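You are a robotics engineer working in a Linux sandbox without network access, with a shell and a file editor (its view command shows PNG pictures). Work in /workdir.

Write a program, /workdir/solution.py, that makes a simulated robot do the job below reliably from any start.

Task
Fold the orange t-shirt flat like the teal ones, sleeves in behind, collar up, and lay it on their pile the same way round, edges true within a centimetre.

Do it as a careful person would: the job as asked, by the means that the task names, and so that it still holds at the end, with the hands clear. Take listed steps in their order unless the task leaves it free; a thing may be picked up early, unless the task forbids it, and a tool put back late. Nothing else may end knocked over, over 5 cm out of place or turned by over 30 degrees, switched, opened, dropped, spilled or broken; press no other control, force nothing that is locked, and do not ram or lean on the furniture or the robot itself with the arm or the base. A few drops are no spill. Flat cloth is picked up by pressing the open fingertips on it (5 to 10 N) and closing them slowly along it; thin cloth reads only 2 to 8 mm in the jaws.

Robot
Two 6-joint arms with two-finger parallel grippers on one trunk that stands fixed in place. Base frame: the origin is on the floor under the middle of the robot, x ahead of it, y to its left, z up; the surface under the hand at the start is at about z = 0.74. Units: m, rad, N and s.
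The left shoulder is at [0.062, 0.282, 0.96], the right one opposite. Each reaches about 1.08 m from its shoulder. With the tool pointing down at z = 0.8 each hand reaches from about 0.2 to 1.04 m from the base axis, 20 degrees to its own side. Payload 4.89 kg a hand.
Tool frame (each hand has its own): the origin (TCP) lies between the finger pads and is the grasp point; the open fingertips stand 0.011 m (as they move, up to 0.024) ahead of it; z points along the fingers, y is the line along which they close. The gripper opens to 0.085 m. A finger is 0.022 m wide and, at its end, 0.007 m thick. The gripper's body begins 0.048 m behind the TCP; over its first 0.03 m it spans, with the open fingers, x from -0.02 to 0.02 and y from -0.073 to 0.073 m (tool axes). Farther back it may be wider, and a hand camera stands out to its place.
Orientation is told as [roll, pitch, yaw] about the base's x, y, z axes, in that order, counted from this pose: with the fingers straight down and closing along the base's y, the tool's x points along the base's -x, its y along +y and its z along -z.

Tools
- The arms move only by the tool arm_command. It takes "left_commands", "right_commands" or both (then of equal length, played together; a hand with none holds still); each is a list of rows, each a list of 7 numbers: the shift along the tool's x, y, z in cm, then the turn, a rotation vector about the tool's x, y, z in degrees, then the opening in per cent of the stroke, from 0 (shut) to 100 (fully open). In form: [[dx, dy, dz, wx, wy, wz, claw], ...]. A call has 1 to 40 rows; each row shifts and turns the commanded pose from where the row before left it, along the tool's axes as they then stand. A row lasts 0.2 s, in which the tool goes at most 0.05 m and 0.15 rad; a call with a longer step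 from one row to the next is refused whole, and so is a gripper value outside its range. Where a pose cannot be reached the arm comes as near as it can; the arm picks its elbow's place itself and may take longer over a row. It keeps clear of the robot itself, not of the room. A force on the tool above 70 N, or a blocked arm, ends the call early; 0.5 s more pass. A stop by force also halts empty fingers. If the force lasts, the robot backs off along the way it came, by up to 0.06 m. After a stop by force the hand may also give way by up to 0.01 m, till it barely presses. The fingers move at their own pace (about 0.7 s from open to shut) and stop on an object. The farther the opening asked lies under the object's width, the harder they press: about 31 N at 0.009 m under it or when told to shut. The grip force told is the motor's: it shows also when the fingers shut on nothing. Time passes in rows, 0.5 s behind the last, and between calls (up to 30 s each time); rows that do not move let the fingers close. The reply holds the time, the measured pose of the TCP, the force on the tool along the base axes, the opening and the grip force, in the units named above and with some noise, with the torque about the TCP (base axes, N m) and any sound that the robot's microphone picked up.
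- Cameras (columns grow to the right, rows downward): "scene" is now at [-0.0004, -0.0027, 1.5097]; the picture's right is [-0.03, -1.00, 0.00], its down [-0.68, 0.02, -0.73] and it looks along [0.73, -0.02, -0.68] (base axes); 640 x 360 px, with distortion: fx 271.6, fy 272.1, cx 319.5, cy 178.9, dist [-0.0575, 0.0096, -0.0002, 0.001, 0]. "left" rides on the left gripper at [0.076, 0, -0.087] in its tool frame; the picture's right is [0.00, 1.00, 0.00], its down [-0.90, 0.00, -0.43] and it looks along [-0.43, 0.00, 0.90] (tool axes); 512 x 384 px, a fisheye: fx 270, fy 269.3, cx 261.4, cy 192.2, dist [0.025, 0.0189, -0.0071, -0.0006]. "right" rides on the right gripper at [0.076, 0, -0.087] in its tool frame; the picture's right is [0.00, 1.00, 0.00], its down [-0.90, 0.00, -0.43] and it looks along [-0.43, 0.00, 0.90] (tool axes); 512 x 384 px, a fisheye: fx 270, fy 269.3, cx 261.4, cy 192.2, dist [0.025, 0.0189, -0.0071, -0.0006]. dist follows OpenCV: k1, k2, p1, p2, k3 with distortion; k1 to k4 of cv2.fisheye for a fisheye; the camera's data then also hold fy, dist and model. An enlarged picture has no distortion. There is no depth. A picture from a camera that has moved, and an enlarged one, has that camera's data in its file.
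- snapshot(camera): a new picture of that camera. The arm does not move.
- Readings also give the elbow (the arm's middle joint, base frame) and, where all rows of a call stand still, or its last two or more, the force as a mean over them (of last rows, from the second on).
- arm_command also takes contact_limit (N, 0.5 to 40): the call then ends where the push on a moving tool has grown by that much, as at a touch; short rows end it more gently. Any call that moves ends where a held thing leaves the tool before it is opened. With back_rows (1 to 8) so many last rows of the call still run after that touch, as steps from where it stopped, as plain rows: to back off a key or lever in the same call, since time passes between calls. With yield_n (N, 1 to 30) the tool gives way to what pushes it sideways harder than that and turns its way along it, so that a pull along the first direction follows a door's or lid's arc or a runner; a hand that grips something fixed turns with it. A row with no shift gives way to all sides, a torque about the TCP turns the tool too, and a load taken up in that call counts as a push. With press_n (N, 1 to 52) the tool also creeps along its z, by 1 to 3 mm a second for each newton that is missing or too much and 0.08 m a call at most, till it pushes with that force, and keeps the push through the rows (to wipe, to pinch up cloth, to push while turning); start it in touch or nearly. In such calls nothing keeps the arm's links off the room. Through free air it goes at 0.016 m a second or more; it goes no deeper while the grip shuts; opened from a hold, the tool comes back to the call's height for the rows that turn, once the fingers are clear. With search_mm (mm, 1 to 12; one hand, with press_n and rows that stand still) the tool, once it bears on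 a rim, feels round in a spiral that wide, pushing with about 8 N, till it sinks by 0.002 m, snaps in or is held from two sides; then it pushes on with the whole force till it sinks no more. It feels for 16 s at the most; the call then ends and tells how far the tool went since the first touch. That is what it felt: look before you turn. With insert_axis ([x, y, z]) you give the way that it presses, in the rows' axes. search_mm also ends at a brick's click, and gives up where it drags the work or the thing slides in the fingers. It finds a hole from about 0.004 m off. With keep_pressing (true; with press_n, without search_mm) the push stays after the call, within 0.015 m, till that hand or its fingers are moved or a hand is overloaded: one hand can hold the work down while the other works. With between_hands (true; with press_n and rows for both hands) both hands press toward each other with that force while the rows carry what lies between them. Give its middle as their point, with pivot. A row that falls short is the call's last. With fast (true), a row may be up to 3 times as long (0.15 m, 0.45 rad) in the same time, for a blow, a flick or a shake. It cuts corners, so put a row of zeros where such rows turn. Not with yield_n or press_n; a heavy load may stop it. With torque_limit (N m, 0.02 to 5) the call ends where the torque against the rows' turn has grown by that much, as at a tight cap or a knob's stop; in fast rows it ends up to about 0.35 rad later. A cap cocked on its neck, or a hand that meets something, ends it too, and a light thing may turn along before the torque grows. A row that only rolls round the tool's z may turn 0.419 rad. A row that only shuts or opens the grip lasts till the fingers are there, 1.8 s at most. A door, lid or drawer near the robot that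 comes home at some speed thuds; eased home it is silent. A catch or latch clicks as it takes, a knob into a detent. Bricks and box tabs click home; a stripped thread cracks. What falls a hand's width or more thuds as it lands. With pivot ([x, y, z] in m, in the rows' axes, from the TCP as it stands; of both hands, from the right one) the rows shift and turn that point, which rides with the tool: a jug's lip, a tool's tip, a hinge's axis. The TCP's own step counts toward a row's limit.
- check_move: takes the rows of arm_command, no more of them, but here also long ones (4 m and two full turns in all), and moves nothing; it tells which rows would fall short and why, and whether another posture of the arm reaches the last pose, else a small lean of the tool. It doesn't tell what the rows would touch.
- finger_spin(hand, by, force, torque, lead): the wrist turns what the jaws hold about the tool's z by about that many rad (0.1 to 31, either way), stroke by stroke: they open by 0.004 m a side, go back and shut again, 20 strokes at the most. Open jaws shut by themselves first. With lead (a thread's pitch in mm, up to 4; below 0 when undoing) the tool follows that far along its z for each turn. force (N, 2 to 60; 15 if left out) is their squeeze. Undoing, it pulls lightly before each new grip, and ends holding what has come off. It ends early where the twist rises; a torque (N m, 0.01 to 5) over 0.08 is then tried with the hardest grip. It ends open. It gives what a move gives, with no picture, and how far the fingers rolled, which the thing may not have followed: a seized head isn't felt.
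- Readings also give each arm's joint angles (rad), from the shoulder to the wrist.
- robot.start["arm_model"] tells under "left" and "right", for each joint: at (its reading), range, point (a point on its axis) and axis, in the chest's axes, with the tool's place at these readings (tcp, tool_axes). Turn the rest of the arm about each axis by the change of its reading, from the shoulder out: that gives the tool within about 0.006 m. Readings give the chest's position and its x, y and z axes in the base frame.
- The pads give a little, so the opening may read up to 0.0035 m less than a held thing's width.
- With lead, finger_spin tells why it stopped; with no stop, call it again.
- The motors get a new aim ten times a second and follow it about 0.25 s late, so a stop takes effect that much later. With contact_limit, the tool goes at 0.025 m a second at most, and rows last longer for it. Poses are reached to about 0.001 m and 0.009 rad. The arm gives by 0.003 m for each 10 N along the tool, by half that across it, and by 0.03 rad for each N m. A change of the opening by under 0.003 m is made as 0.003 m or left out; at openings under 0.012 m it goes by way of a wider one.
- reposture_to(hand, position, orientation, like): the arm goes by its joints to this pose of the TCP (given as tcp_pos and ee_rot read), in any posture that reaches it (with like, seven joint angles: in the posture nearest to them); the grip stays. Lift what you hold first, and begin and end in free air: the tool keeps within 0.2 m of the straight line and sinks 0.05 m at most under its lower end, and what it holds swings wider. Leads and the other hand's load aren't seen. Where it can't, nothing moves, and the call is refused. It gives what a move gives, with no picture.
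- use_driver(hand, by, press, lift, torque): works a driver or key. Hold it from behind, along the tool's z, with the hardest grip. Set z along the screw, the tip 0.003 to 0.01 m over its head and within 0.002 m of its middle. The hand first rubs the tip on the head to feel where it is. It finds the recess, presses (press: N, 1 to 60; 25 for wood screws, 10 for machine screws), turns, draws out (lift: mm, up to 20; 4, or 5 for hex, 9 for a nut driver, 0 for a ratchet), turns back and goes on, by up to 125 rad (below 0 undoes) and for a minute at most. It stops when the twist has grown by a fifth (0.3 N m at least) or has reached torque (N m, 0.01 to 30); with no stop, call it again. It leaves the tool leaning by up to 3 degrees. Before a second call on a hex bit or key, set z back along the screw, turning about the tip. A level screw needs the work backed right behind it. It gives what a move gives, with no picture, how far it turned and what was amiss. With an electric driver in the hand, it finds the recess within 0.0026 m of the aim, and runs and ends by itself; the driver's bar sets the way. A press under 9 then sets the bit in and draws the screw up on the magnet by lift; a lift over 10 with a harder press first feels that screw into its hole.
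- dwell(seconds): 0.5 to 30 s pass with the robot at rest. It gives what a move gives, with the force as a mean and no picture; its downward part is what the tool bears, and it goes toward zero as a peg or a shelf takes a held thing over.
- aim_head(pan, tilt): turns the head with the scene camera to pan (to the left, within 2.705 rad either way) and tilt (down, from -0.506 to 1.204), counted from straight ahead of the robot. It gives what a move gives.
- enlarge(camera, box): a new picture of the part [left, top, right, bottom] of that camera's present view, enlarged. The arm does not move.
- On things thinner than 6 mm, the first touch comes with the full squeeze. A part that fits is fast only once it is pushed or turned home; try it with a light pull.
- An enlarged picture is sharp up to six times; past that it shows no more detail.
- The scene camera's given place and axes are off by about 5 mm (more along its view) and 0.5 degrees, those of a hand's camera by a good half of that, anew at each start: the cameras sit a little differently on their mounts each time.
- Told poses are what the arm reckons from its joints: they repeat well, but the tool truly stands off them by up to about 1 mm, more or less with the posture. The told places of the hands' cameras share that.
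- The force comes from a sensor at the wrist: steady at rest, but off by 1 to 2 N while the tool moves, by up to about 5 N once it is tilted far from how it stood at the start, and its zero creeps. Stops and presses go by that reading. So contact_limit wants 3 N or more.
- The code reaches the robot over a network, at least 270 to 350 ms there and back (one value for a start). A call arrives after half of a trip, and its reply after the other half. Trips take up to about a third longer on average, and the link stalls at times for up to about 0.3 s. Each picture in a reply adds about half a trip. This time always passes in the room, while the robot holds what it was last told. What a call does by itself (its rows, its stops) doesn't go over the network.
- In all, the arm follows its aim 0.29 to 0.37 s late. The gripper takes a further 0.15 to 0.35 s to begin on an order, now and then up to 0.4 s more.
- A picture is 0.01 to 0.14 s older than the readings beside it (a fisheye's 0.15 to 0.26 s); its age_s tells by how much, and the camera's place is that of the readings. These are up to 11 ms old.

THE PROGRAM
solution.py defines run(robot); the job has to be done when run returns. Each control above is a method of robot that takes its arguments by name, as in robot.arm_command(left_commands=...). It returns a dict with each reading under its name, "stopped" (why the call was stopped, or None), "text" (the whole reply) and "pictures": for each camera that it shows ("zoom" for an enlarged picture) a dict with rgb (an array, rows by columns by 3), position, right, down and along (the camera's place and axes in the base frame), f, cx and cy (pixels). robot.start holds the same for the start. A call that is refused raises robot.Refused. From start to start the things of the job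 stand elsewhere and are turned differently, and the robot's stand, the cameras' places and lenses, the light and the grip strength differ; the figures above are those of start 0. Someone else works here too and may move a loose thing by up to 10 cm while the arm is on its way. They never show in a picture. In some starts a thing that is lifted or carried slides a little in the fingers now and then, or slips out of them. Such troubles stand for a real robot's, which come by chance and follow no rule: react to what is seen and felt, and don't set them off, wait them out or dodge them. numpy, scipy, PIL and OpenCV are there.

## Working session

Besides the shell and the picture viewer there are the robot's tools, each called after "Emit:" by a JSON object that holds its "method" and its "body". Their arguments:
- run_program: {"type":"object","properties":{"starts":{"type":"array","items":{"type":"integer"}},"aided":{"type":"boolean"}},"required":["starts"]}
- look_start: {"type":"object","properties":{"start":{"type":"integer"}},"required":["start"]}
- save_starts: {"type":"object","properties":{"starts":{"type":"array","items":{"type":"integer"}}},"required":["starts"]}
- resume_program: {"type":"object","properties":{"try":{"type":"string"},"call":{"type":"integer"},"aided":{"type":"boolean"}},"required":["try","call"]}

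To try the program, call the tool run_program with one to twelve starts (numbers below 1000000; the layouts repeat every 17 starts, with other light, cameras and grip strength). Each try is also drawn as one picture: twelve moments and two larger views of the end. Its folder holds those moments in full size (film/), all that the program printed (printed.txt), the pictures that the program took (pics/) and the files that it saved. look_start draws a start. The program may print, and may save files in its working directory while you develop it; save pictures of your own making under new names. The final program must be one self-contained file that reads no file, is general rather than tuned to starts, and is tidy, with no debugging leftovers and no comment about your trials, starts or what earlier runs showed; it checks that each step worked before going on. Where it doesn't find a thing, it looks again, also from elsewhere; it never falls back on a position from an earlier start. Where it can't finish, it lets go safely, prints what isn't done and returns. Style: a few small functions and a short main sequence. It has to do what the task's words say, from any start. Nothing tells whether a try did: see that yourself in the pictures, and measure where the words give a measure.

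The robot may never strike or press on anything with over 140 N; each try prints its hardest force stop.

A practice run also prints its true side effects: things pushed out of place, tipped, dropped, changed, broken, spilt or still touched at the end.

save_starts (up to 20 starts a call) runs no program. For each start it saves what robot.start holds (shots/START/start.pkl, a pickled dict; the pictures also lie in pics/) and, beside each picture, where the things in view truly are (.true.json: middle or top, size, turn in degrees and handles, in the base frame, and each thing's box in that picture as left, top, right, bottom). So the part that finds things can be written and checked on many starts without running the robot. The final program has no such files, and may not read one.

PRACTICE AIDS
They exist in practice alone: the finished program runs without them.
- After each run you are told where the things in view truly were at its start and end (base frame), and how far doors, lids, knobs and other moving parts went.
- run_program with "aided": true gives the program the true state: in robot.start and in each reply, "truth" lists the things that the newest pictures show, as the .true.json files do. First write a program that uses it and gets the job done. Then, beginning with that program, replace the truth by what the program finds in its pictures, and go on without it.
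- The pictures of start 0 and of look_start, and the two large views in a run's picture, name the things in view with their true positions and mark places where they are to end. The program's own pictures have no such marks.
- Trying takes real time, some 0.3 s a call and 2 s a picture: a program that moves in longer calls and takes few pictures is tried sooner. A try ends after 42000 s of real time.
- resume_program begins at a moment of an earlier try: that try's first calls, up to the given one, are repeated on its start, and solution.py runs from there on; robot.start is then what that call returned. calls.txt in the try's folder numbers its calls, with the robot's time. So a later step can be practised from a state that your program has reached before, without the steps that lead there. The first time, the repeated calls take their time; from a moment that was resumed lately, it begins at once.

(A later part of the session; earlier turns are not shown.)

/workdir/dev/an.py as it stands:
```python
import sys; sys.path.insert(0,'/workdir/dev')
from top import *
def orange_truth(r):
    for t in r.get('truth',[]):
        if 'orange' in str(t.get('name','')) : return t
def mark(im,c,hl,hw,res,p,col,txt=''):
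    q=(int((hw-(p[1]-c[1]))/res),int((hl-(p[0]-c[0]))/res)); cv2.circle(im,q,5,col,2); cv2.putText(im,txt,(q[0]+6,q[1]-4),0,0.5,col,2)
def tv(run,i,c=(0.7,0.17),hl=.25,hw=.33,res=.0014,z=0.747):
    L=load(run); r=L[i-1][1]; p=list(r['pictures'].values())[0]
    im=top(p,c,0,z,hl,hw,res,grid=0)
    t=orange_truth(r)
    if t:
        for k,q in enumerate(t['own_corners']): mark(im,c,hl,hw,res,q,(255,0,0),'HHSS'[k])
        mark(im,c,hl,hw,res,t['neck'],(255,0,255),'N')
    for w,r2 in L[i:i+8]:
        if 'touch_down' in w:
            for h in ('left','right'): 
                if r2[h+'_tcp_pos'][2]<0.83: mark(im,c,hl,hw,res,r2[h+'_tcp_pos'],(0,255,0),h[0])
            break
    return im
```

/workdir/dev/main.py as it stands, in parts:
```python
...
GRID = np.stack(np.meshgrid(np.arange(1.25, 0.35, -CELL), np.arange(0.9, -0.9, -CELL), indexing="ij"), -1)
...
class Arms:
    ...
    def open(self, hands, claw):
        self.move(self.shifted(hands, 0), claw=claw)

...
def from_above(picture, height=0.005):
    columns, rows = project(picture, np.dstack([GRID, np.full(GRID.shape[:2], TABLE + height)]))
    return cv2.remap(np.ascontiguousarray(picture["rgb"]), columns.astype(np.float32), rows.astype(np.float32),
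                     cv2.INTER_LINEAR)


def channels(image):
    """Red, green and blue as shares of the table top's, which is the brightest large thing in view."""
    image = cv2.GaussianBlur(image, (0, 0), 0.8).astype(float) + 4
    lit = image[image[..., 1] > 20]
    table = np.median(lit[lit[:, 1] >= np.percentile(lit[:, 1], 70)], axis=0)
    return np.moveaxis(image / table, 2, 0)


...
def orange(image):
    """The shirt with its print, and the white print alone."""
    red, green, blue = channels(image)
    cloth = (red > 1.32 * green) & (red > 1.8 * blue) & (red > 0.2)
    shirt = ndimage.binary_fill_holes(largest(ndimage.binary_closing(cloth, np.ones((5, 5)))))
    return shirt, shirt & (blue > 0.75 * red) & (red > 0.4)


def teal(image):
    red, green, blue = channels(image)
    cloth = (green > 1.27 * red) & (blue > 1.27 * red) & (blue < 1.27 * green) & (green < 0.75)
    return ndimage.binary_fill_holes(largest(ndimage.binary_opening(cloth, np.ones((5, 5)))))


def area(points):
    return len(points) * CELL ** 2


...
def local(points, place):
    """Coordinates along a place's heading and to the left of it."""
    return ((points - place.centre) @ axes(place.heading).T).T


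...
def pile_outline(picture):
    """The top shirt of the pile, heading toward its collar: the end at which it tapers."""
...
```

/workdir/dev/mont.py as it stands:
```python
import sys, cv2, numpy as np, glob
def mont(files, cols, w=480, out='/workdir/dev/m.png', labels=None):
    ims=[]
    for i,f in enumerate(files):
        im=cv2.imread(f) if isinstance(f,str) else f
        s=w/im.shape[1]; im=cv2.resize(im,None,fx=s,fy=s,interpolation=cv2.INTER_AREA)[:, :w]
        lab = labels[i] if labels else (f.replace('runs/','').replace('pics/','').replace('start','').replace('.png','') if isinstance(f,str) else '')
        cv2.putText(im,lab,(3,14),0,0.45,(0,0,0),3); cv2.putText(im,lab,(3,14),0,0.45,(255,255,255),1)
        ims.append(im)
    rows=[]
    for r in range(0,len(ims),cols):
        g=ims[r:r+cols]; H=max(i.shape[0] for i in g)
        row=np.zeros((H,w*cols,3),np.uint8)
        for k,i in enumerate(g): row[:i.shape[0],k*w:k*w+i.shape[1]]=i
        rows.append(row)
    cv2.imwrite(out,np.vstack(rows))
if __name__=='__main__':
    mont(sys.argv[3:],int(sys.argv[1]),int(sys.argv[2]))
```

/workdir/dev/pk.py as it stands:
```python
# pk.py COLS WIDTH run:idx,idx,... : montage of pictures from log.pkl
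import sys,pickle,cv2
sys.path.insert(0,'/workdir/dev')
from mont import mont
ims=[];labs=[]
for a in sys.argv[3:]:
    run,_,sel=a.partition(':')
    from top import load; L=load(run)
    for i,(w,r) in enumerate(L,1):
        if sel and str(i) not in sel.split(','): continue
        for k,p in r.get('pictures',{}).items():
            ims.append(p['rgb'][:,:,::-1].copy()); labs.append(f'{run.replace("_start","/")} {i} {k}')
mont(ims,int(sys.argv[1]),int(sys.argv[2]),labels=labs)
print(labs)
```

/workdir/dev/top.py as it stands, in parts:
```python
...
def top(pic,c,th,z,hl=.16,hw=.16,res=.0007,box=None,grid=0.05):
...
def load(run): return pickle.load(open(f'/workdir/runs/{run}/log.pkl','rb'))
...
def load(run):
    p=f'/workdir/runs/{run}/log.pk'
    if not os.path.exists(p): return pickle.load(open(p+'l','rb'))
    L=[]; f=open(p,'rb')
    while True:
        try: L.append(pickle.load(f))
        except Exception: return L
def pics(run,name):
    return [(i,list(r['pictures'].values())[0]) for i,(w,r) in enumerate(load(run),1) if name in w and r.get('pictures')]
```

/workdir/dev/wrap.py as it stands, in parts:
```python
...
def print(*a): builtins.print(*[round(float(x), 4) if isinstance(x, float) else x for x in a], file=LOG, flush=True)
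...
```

View /workdir/dev/m.png

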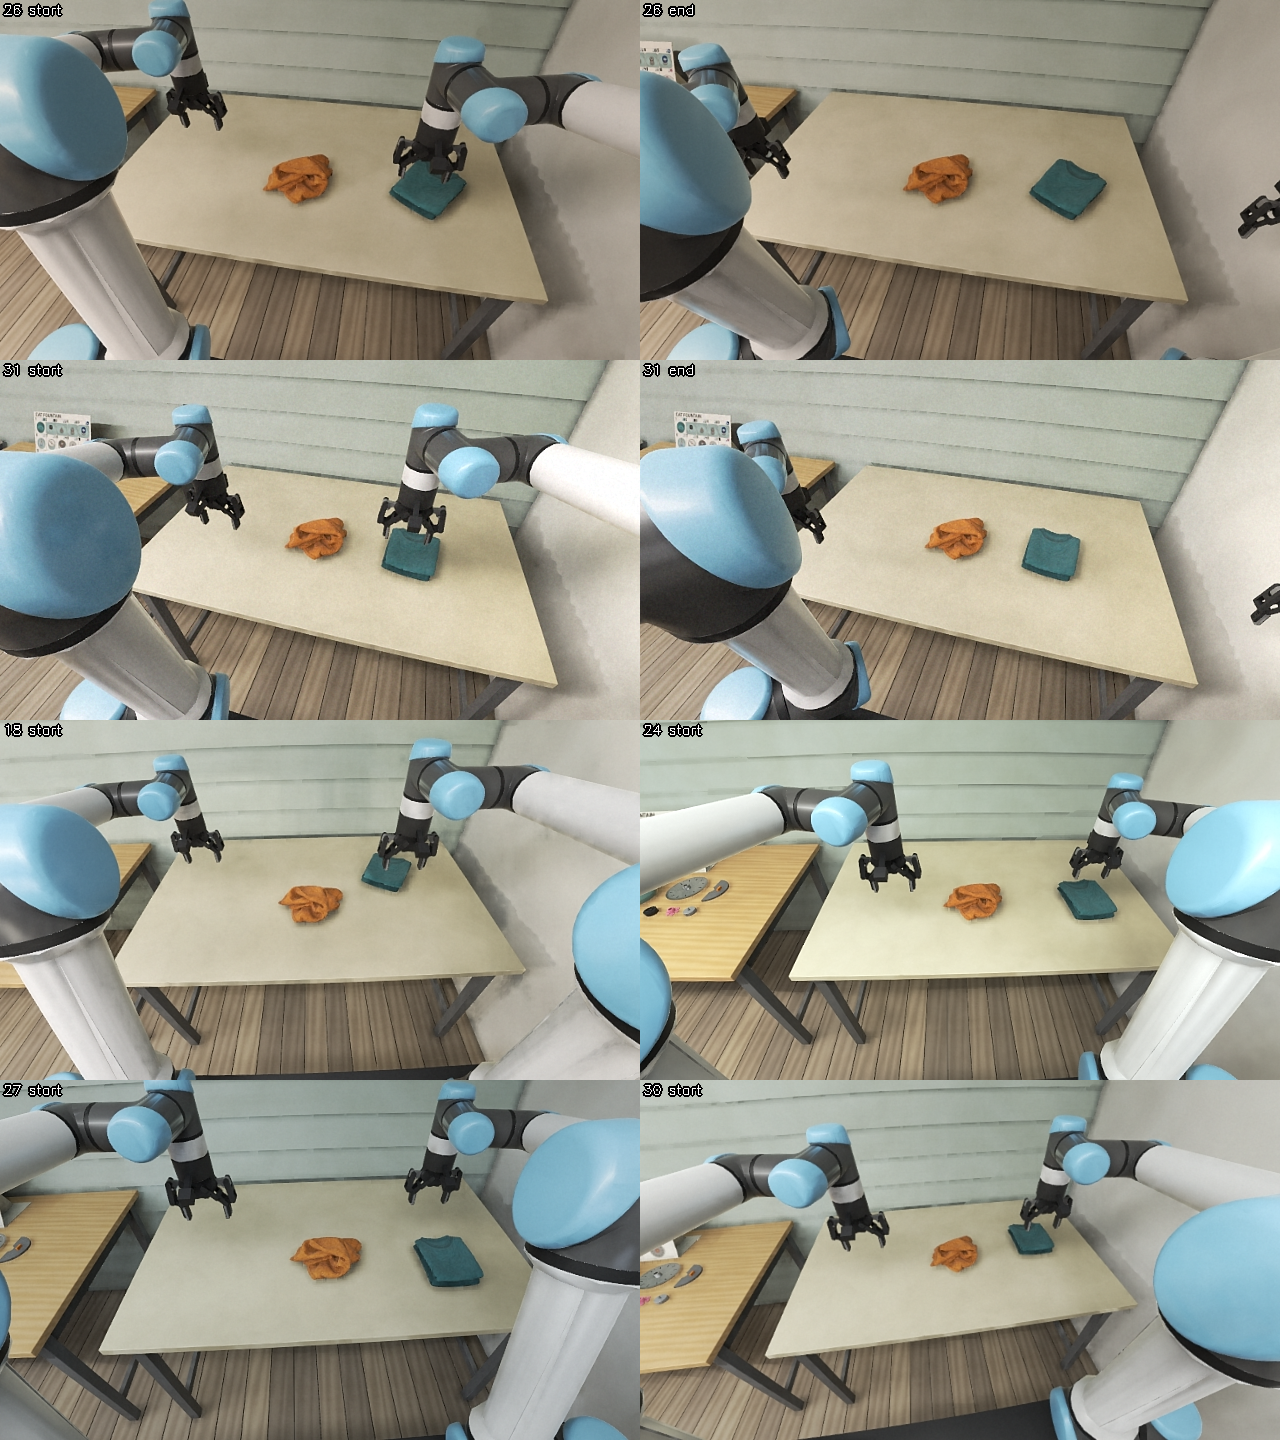

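```bash
cd /workdir && ls shots | head -30; python3 - <<'E'
import pickle,numpy as np
np.set_printoptions(precision=3,suppress=True)
s=pickle.load(open('shots/0/start.pkl','rb'))
for h in ('right',):
    m=s['arm_model'][h]; print(m)
E
```

```text
0
1
10
11
12
13
14
15
16
17
18
19
2
3
4
5
6
7
8
9
{'at': [0.0007, 0.01274, 0.0, 1.73556, 1.74865, 1.57115, 0.00157], 'range': [[-2.96706, 2.96706], [-1.65806, 1.95477], [0.0, 0.0], [0.03491, 2.86234], [-1.15192, 4.76475], [-2.96706, 2.96706], [-3.05433, 3.05433]], 'point': [[0.06, -0.42, 0.0], [0.0599, -0.282, 0.0], [0.0599, -0.282, 0.0], [0.0654, -0.413, 0.425], [0.4512, -0.4127, 0.3557], [0.4512, -0.2857, 0.3557], [0.5512, -0.2857, 0.2558]], 'axis': [[0.0, 0.0, 1.0], [-0.0007, 1.0, 0.0], [0.0, 0.0, 0.0], [-0.0007, 1.0, 0.0], [0.0007, -1.0, 0.0], [-1.0, -0.0007, -0.0003], [0.0003, -0.0003, -1.0]], 'slides': [False, False, False, False, False, False, False], 'tcp': [0.5512, -0.2858, 0.1137], 'tool_axes': [[-1.0, 0.001, -0.0003], [0.001, 1.0, -0.0003], [0.0003, -0.0003, -1.0]]}
```

```bash
cd /workdir && cat > dev/room.py <<'E'
import sys,pickle,json; sys.path.insert(0,'/workdir/dev')
from top import *
def table(s):
    st=pickle.load(open(f'/workdir/shots/{s}/start.pkl','rb')); return st
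if __name__=='__main__':
    ims=[];labs=[]
    for s in range(17):
        p=table(s)['pictures']['scene']
        im=top(p,(0.75,-0.4),0,0.742,hl=.5,hw=.6,res=.004,grid=0)
        for y in (-.5,-.6,-.7,-.8,-.9): cv2.line(im,(int((0.2-y)/.004),0),(int((0.2-y)/.004),250),(0,0,255) if y in(-.5,) else (255,0,0),1)
        ims.append(im); labs.append(str(s))
    mont(ims,6,300,labels=labs)
E
python3 dev/room.py
```

```text
(no output)
```

View /workdir/dev/m.png

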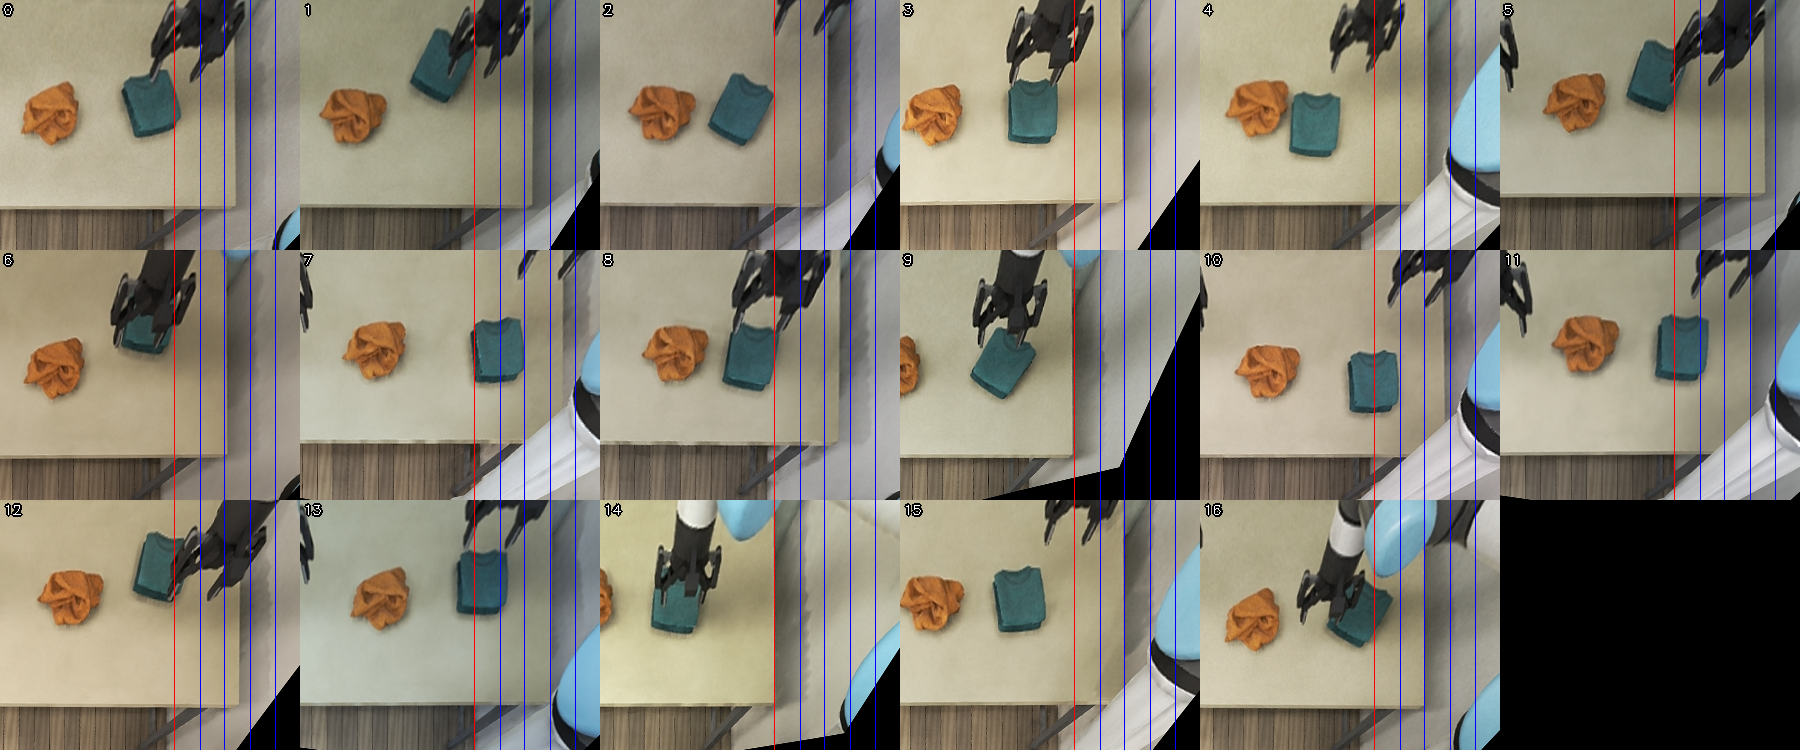

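```bash
cd /workdir && cat > dev/fk.py <<'E'
import pickle,numpy as np
from scipy.spatial.transform import Rotation as Rot
M=pickle.load(open('/workdir/shots/0/start.pkl','rb'))['arm_model']
def fk(h,q):
    m=M[h]; P=np.array(m['point']+[m['tcp']]); A=np.array(m['axis'])
    for i in range(7):
        if i==2: continue
        R=Rot.from_rotvec(A[i]*(q[i]-m['at'][i])).as_matrix()
        P[i+1:]=(P[i+1:]-P[i])@R.T+P[i]; A[i+1:]=A[i+1:]@R.T
    return P+[0,0,0.96],A
def outer(h,q):
    P,A=fk(h,q); s=1 if h=='left' else -1
    ax=A[4]*np.sign(A[4]@(P[4]-P[5]))
    pts=[P[3]+0.03*ax,P[4]+0.02*ax,P[5],P[6]]; rad=[0.06,0.05,0.05,0.05]
    return max(s*p[1]+r for p,r in zip(pts,rad))
E
python3 - <<'E'
import sys; sys.path.insert(0,'/workdir/dev')
from an import *; from fk import *
for s in (26,31): print(s,outer('right',load(f'020_start{s}')[0][1]['right_joint angles']))
for s in (17,24):
  last=None
  for i,(w,r) in enumerate(load(f'020_start{s}'),1):
    if 'right_joint angles' in r:
        o=round(outer('right',r['right_joint angles']),3)
        if o>0.53 and o!=last: print(s,i,w,o,r['right_tcp_pos'])
        last=o
  print('left max',max(outer('left',r['left_joint angles']) for w,r in load(f'020_start{s}') if 'left_joint angles' in r))
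for s in range(17):
    st=pickle.load(open(f'shots/{s}/start.pkl','rb')); print(s,st['right_tcp_pos'],round(outer('right',st['right_joint angles']),2),st['left_tcp_pos'])
E
```

```text
26 0.6463159218860259
31 0.6463526470901233
17 1 arm_ run/run 0.676 [0.4502, -0.5795, 1.0052]
17 2 aim_ run/search 0.675 [0.4504, -0.5796, 1.0052]
17 37 arm_ fold_sides/near_fold_line 0.675 [0.4494, -0.5798, 1.0056]
17 48 arm_ run/look_at_strip 0.674 [0.4491, -0.579, 1.0059]
17 51 arm_ run/look_at_pile 0.596 [0.8858, -0.4161, 1.0065]
17 53 arm_ run/slide_pile 0.587 [0.8024, -0.4082, 0.8059]
17 65 arm_ run/fold_onto_pile 0.552 [0.8086, -0.299, 1.0548]
17 68 arm_ run/fold_onto_pile 0.546 [0.5728, -0.3002, 0.8181]
17 69 arm_ fold_onto_pile/open 0.547 [0.5737, -0.3011, 0.8178]
17 70 arm_ run/fold_onto_pile 0.568 [0.5083, -0.361, 0.9191]
17 76 arm_ run/slide_pile 0.588 [0.7997, -0.4076, 0.799]
left max 0.6760323261245342
24 1 arm_ run/run 0.676 [0.4498, -0.5801, 1.0044]
24 37 arm_ fold_sides/near_fold_line 0.676 [0.4488, -0.5797, 1.0052]
24 48 arm_ run/look_at_strip 0.677 [0.4509, -0.5809, 1.0057]
24 51 arm_ run/look_at_pile 0.733 [0.8737, -0.5817, 1.0077]
24 53 arm_ run/slide_pile 0.726 [0.7997, -0.5776, 0.8058]
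24 55 arm_ run/slide_pile 0.727 [0.8, -0.5779, 0.7876]
24 65 arm_ run/fold_onto_pile 0.573 [0.8077, -0.3226, 1.0525]
24 68 arm_ run/fold_onto_pile 0.559 [0.5747, -0.3244, 0.8181]
24 70 arm_ run/fold_onto_pile 0.569 [0.51, -0.3608, 0.9197]
24 76 arm_ run/slide_pile 0.725 [0.7999, -0.5755, 0.7996]
left max 0.6758432270381757
0 [0.551, -0.2861, 1.0737] 0.5 [0.6879, 0.2935, 1.0463]
1 [0.6258, -0.2838, 1.0091] 0.5 [0.5741, 0.2521, 1.0579]
2 [0.6438, -0.3254, 1.0746] 0.52 [0.5797, 0.2738, 1.0015]
3 [0.525, -0.1956, 1.0719] 0.5 [0.5244, 0.1982, 1.0795]
4 [0.6486, -0.2671, 1.001] 0.5 [0.5702, 0.2567, 1.045]
5 [0.5703, -0.3373, 1.047] 0.52 [0.5417, 0.1445, 1.0602]
6 [0.5234, -0.2004, 1.0616] 0.5 [0.6186, 0.2524, 1.1027]
7 [0.6456, -0.4335, 1.0841] 0.6 [0.5405, 0.1487, 1.0708]
8 [0.5087, -0.2354, 1.0998] 0.51 [0.608, 0.251, 1.0279]
9 [0.5478, -0.1177, 1.0424] 0.48 [0.4816, 0.2867, 1.0856]
10 [0.6391, -0.4025, 1.0526] 0.58 [0.5896, 0.1601, 1.0439]
11 [0.651, -0.4012, 1.0431] 0.58 [0.5507, 0.1052, 1.0521]
12 [0.5046, -0.3165, 1.0743] 0.51 [0.5165, 0.2189, 1.1021]
13 [0.5939, -0.3077, 1.0921] 0.5 [0.5409, 0.1471, 1.0747]
14 [0.5549, -0.0773, 1.0076] 0.46 [0.4855, 0.3886, 1.0704]
15 [0.668, -0.2877, 1.0404] 0.5 [0.5267, 0.1912, 1.0827]
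16 [0.5289, -0.1887, 0.9964] 0.49 [0.534, 0.1689, 1.1006]
```

```bash
cd /workdir && python3 - <<'E'
import sys; sys.path.insert(0,'/workdir/dev')
from an import *
ims=[];labs=[]
for s in (17,18,21,24,27,33):
    run=f'020_start{s}'
    i,p=pics(run,'near_fold')[0]
    ims.append(tv(run,i,c=(0.77,0.15),hl=.28,hw=.28,res=.0017)); labs.append(str(s))
for s in (17,18,21,24,27,33):
    run=f'020_start{s}'
    i,p=pics(run,'look_at_strip')[0]
    ims.append(top(p,(0.69,0.19),-0.785,0.754,hl=.24,hw=.13,res=.001,box=(0.425,0.17))); labs.append(str(s))
mont(ims,6,300,labels=labs)
E
```

```text
(no output)
```

View /workdir/dev/m.png

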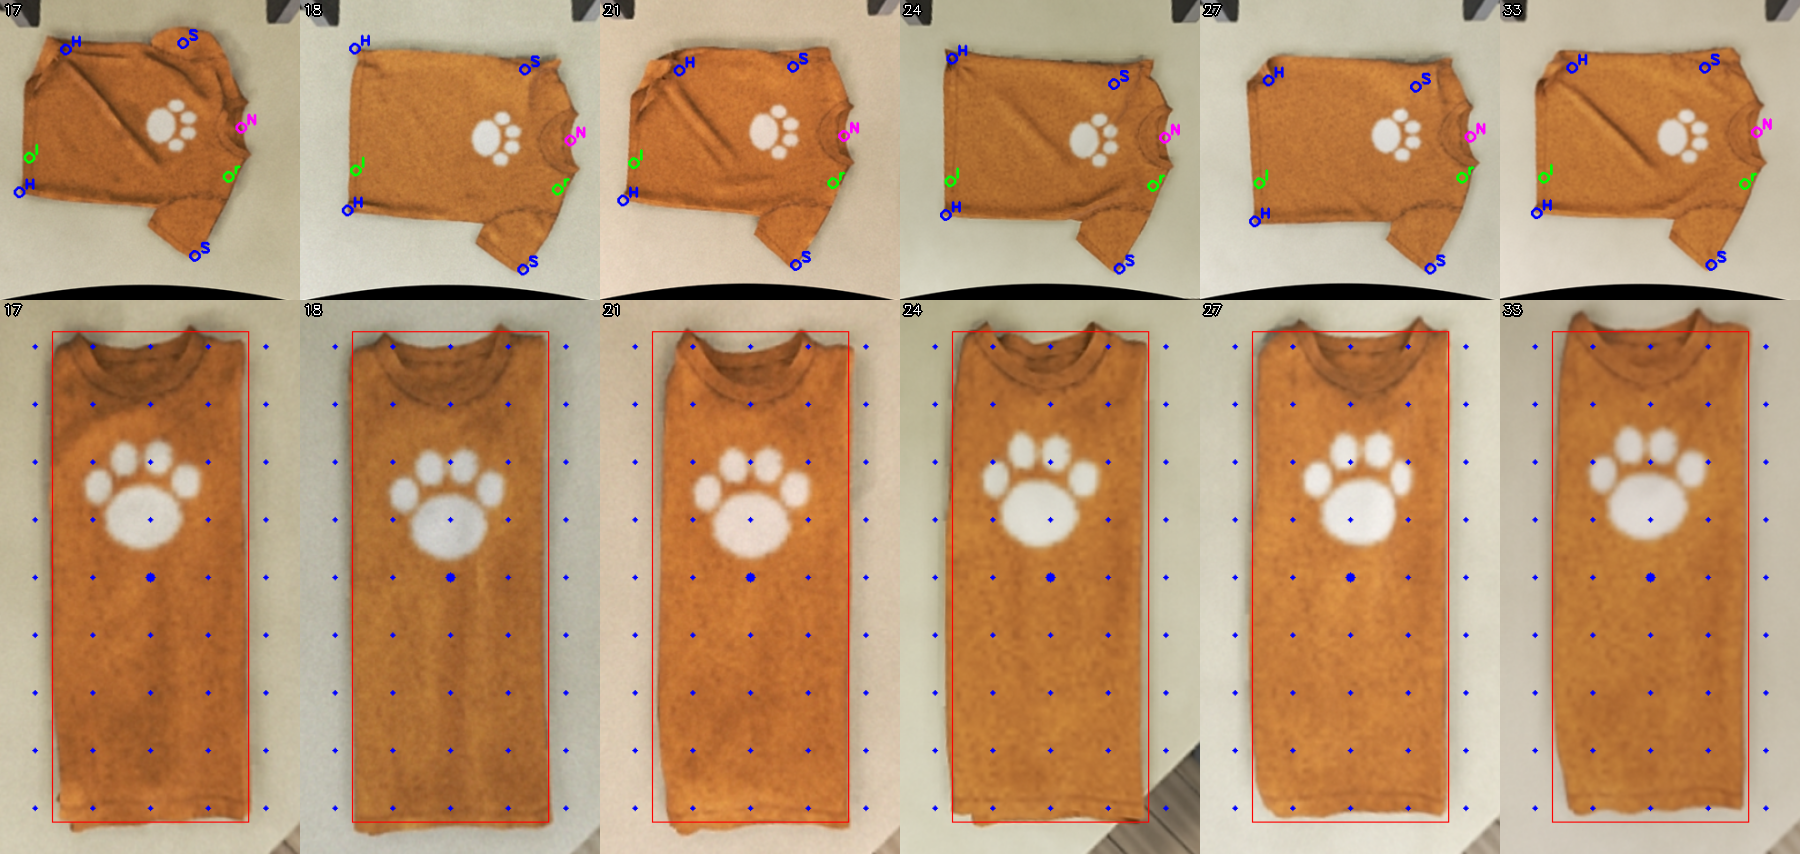

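```bash
cd /workdir && python3 - <<'E'
import sys; sys.path.insert(0,'/workdir/dev')
from an import *
np.set_printoptions(precision=1,suppress=True,linewidth=200)
ims=[];labs=[]
print([t for t in load('020_start17')[58][1]['truth']])
for s in (17,18,21,24,27,33):
    run=f'020_start{s}'; L=load(run)
    for i,(w,r) in enumerate(L,1):
        if i<58 or not r.get('truth'): continue
        te=[t for t in r['truth'] if 'teal' in t['name']]; o=orange_truth(r)
        if te:
            t=max(te,key=lambda t:t['centre'][2]); c=np.array(t['centre'][:2]); th=np.radians([v for k,v in t.items() if 'yaw' in k or 'turn' in k][0]+90)
        A=np.array([[np.cos(th),np.sin(th)],[-np.sin(th),np.cos(th)]])
        if i>=72 and o and r.get('pictures'):
            f=lambda p:(np.array(p)[...,:2]-c)@A.T*1000
            print(s,i,w[:22],bool(te),c*1000,round(np.degrees(th)),'mid',f(o['centre']),'neck',f(o['neck']),'corners',f(o['corners']).ravel(),o['top_z'])
E
```

```text
[{'name': 'orange t-shirt', 'centre': [0.703, 0.177, 0.748], 'corners': [[0.781, -0.018, 0.753], [0.896, 0.098, 0.748], [0.584, 0.39, 0.755], [0.487, 0.279, 0.756]], 'top_z': 0.767, 'own_corners': [[0.562, 0.361, 0.742], [0.529, 0.308, 0.741], [0.833, 0.132, 0.746], [0.727, 0.097, 0.741]], 'lies_open': 0.5, 'neck': [0.847, 0.05, 0.742]}, {'name': 'folded teal t-shirt', 'centre': [0.686, -0.254, 0.771], 'size': [0.189, 0.229, 0.021], 'yaw': -90.0, 'tilt': 0, 'foot_top_z': [0.761, 0.782]}, {'name': 'folded teal t-shirt', 'centre': [0.684, -0.252, 0.75], 'size': [0.189, 0.229, 0.021], 'yaw': -93.0, 'tilt': 0, 'foot_top_z': [0.738, 0.762]}]
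17 72 snap run/check_on_pile True [ 686. -254.] 0 mid [-11.  -6.] neck [110.   1.] corners [  92. -112.  112.   79. -103.   89. -112.  -88.] 0.819
17 78 exc True [ 821. -387.] 19 mid [-8.3 -8.8] neck [108.5  -1.4] corners [-111.3  -89.7   90.3 -115.7  109.9   76.4  -99.4   86. ] 0.818
18 72 snap run/check_on_pile True [ 694. -252.] -2 mid [-14.   -0.5] neck [102.8   6.6] corners [-108.   -86.8   93.9 -109.8   93.7   96.3 -114.    85.1] 0.818
18 79 snap run/check_on_pile True [ 954. -336.] -24 mid [-12.1   0.1] neck [105.8   3.3] corners [  91.7 -112.4   97.3   93.7 -107.2   85.8 -107.6  -82.9] 0.819
18 81 enla run/run False [ 954. -336.] -24 mid [-12.1   0.1] neck [105.8   3.3] corners [  91.7 -112.4   97.3   93.7 -107.2   85.8 -107.6  -82.9] 0.819
21 72 snap run/check_on_pile True [ 686. -253.] 0 mid [-26.   4.] neck [90.  9.] corners [  80.  -98.   97.   75. -118.   87. -129.  -73.] 0.816
21 79 snap run/check_on_pile True [ 726. -246.] -1 mid [-25.1   3.6] neck [88.8  9.6] corners [  80.7  -98.6   96.7   74.7 -119.5   86.9 -125.7  -73.2] 0.818
21 81 enla run/run False [ 726. -246.] -1 mid [-25.1   3.6] neck [88.8  9.6] corners [  80.7  -98.6   96.7   74.7 -119.5   86.9 -125.7  -73.2] 0.818
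24 72 snap run/check_on_pile True [ 683. -250.] 0 mid [-17.  -6.] neck [95. 11.] corners [-117.  -84.   86.  -99.   99.   77. -118.   77.] 0.819
24 78 exc True [ 825. -561.] 7 mid [-17.  -7.] neck [91.3 13. ] corners [-117.2  -84.4   87.8  -97.4   95.1   77.  -118.6   76. ] 0.819
27 72 snap run/check_on_pile True [ 685. -256.] 0 mid [-16.   0.] neck [97.  1.] corners [-111.  -80.   92. -106.   71.  105. -119.   86.] 0.818
27 78 exc True [ 720. -482.] 3 mid [-16.1  -2.2] neck [95.3  3. ] corners [-109.5  -82.4   93.7 -104.    65.6  105.7 -120.9   82.4] 0.818
33 72 snap run/check_on_pile True [ 686. -249.] -1 mid [-24.9  -4.4] neck [88.7 17.6] corners [-122.6  -83.2   80.9 -110.6   87.4   90.5 -129.2   67.8] 0.816
33 78 exc True [ 803. -416.] -26 mid [-23.8  -6. ] neck [90.  13.9] corners [  79.8 -113.5   89.    86.8 -116.4   79.  -124.7  -82. ] 0.819
```

```bash
cd /workdir && python3 dev/pk.py 4 440 020_start17:66,67 020_start21:66,67,72,79 020_start18:79,81; python3 - <<'E'
import sys; sys.path.insert(0,'/workdir/dev')
from an import *
import re
for s in (17,18,21,24,27,33,19,29):
    L=load(f'020_start{s}')
    print(s,[ (r['left_gripper_force'],r['right_gripper_force']) for w,r in (L[i-1] for i in (7,8,14,15,19,20,30,31))],
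      [round(np.linalg.norm(np.subtract(r['left_tcp_pos'],r['right_tcp_pos'])),3) for w,r in L if 'taut' in w], [r['t']-L[i-1][1]['t'] for i,(w,r) in enumerate(L) if i and 'touch_down' in L[i-1][0] and 'pinch' in w and 0])
E
grep -h "^\[6[345]\]" runs/020_start17/log.txt runs/020_start21/log.txt | cut -c1-220
```

```text
['020/17 66 right', '020/17 67 zoom', '020/21 66 right', '020/21 67 zoom', '020/21 72 right', '020/21 79 right', '020/18 79 right', '020/18 81 zoom']
17 [(34.1, 0.0), (33.4, 0.0), (10.8, 0.0), (11.2, 0.0), (11.0, 3.5), (10.7, 34.0), (11.1, 13.4), (11.6, 12.4)] [np.float64(0.438), np.float64(0.339), np.float64(0.404)] []
18 [(7.3, 0.1), (6.5, 0.0), (4.1, 0.0), (3.9, 0.1), (3.7, 4.3), (3.6, 4.5), (3.4, 6.8), (3.4, 4.8)] [np.float64(0.456), np.float64(0.352), np.float64(0.406)] []
21 [(11.0, 0.1), (10.1, 0.0), (12.6, 0.1), (12.1, 0.1), (12.0, 40.8), (12.2, 40.8), (12.7, 9.5), (12.0, 9.3)] [np.float64(0.426), np.float64(0.348), np.float64(0.411)] []
24 [(10.4, 0.0), (9.5, 0.1), (12.3, 0.0), (11.8, 0.1), (12.3, 13.2), (12.6, 13.1), (11.8, 11.1), (11.5, 10.3)] [np.float64(0.476), np.float64(0.372), np.float64(0.415)] []
27 [(34.8, 0.0), (34.7, 0.1), (8.7, 0.1), (8.6, 0.2), (8.3, 8.6), (8.9, 6.9), (8.3, 11.5), (8.6, 11.3)] [np.float64(0.478), np.float64(0.357), np.float64(0.408)] []
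33 [(9.3, 0.1), (8.5, 0.2), (8.9, 0.0), (9.0, 0.0), (9.0, 10.6), (8.8, 9.7), (8.9, 6.2), (8.6, 5.7)] [np.float64(0.463), np.float64(0.35), np.float64(0.411)] []
19 [(8.8, 0.1), (8.4, 0.0), (44.1, 0.0), (44.0, 0.0), (43.3, 8.8), (44.0, 8.5), (43.9, 6.5), (43.6, 5.9)] [np.float64(0.438), np.float64(0.371)] []
29 [(5.2, 0.1), (5.4, 0.0), (3.4, 0.1), (2.7, 0.1), (2.7, 5.6), (2.3, 5.0), (2.5, 2.7), (2.6, 21.6)] [np.float64(0.462), np.float64(0.413)] []
[63] arm_ fold_onto_pile/pinch w7577 t=186.4 l:[0.7072, 0.2336, 0.7697][0.002, -0.274, -2.332] F[-0.3, 0.8, 10.5] 5.7 r:[0.6511, 0.1749, 0.7692][0.009, -0.288, 0.804] F[0.6, 1.1, 9.4] 7.6 
[64] arm_ run/fold_onto_pile w7865 t=189.7 l:[0.8234, 0.1242, 1.0486][0.068, -0.26, -2.358] F[-1.7, -0.7, -2.1] 5.7 r:[0.7621, 0.0623, 1.0476][-0.005, -0.278, 0.799] F[0.8, 2.0, -1.2] 6.7 
[65] arm_ run/fold_onto_pile w8157 t=193.6 l:[0.8001, -0.2061, 1.0516][0.298, -0.49, -1.69] F[1.2, -3.4, -3.1] 5.7 r:[0.8086, -0.299, 1.0548][0.007, -0.285, 1.573] F[-0.9, 3.5, -0.1] 6.7 
[63] arm_ fold_onto_pile/pinch w7303 t=183.6 l:[0.705, 0.2314, 0.7696][0.003, -0.274, -2.363] F[1.1, 0.8, 9.9] 8.0 r:[0.6439, 0.1724, 0.7698][0.001, -0.288, 0.78] F[-0.8, 0.0, 10.5] 6.9 
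[64] arm_ run/fold_onto_pile w7617 t=186.9 l:[0.8158, 0.1173, 1.0498][0.068, -0.248, -2.387] F[-0.1, 0.0, 0.3] 7.6 r:[0.7552, 0.0553, 1.049][0.0, -0.276, 0.773] F[0.0, 1.1, 0.1] 6.4 
[65] arm_ run/fold_onto_pile w7914 t=190.6 l:[0.8011, -0.2039, 1.0524][0.291, -0.487, -1.688] F[1.1, 0.1, -0.2] 7.1 r:[0.8069, -0.2957, 1.0538][0.0, -0.283, 1.562] F[-0.5, 2.3, 0.6] 6.4 
```

View /workdir/dev/m.png

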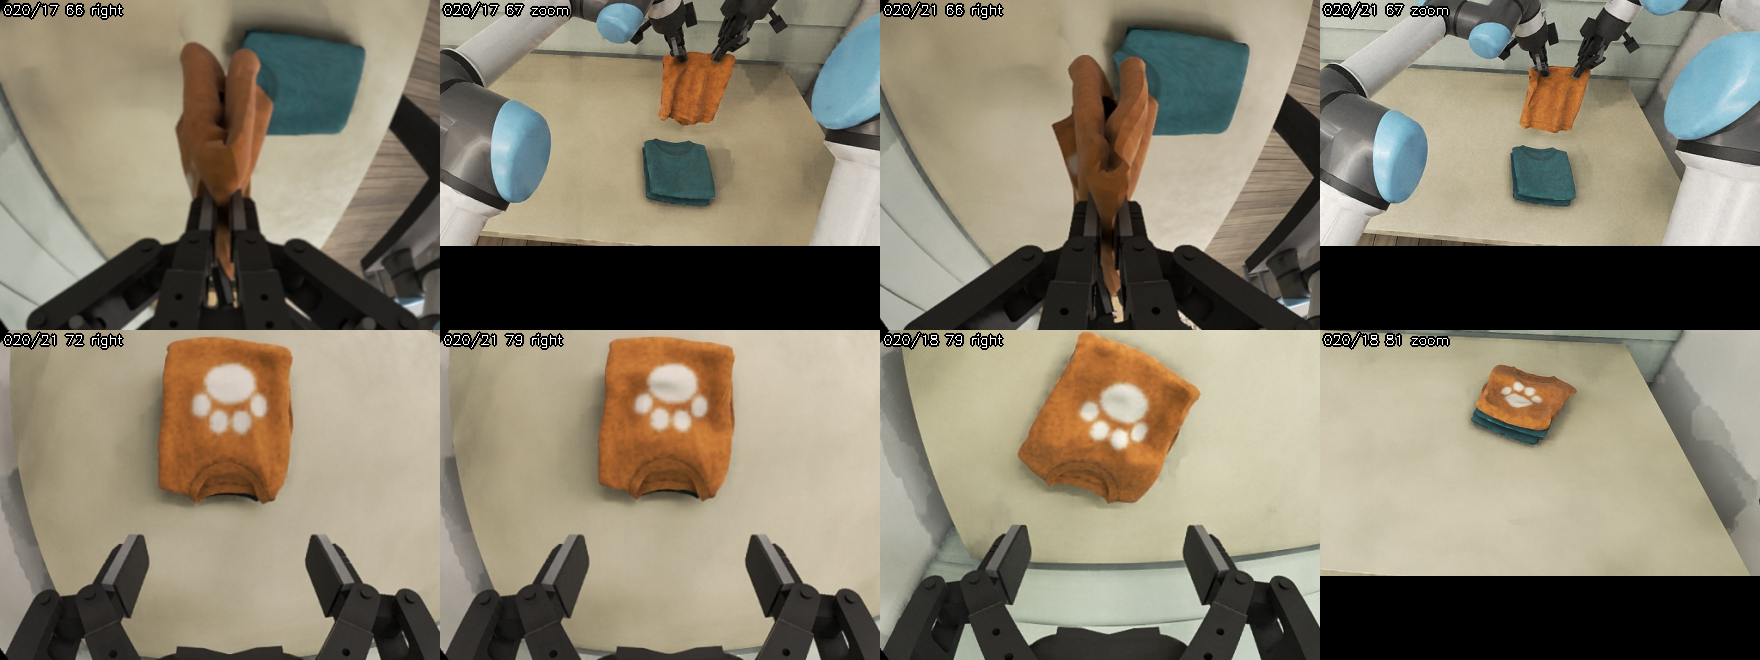

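```bash
cd /workdir && cp dev/main.py dev/main020.py && python3 - <<'E'
import sys; sys.path.insert(0,'/workdir/dev')
from an import *
import main020 as S
for s in (17,18,21,24,27,33):
    run=f'020_start{s}'
    p=pics(run,'lay_flat')[0][1]
    out=[S.orange(p['rgb'])[1].sum()]
    for i,p in pics(run,'look_at_pile'):
        pts=S.GRID[S.teal(S.from_above(p,0.032))]; o=S.pile_outline(p); al=S.local(pts,o)[0]; e=o.length/2-0.015
        out.append((int(np.sum(al>e)),int(np.sum(al<-e)),round(S.area(pts),4)))
    p=pics(run,'check_on')[0][1]; im=S.from_above(p,0.056)
    r,g,b=S.channels(im); raw=(g>1.27*r)&(b>1.27*r)&(b<1.27*g)&(g<0.75)
    out.append((raw.sum()*4e-6,S.teal(im).sum()*4e-6))
    print(s,out)
E
```

```text
17 [np.int64(1053), (389, 536, 0.0356), (351, 574, 0.0354), (np.float64(0.0), np.float64(0.0))]
18 [np.int64(948), (358, 377, 0.0353), (392, 549, 0.0359), (np.float64(2.4e-05), np.float64(0.0))]
21 [np.int64(833), (394, 545, 0.0372), (406, 591, 0.0372), (np.float64(0.0), np.float64(0.0))]
24 [np.int64(799), (397, 535, 0.0353), (411, 569, 0.0351), (np.float64(0.0), np.float64(0.0))]
27 [np.int64(1205), (402, 550, 0.0361), (371, 554, 0.0359), (np.float64(8e-06), np.float64(0.0))]
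33 [np.int64(1296), (349, 557, 0.0365), (389, 541, 0.0366), (np.float64(7.999999999999999e-05), np.float64(0.0))]
```

```bash
cd /workdir && python3 - <<'E'
import sys; sys.path.insert(0,'/workdir/dev')
from an import *
import main020 as S
ims=[];labs=[]
for k in (0,1):
  for s in (17,18,21,24,27,33):
    run=f'020_start{s}'
    i,p=pics(run,'look_at_pile')[k]
    t=max([t for t in load(run)[i-1][1]['truth'] if 'teal' in t['name']],key=lambda t:t['centre'][2])
    im=top(p,t['centre'][:2],np.radians(t['yaw']+90),0.774,hl=.14,hw=.12,res=.0008,box=(0.229,0.189),grid=0)
    ims.append(np.clip(im*1.5,0,255).astype(np.uint8)); labs.append(str(s))
mont(ims,6,300,labels=labs)
E
```

```text
(no output)
```

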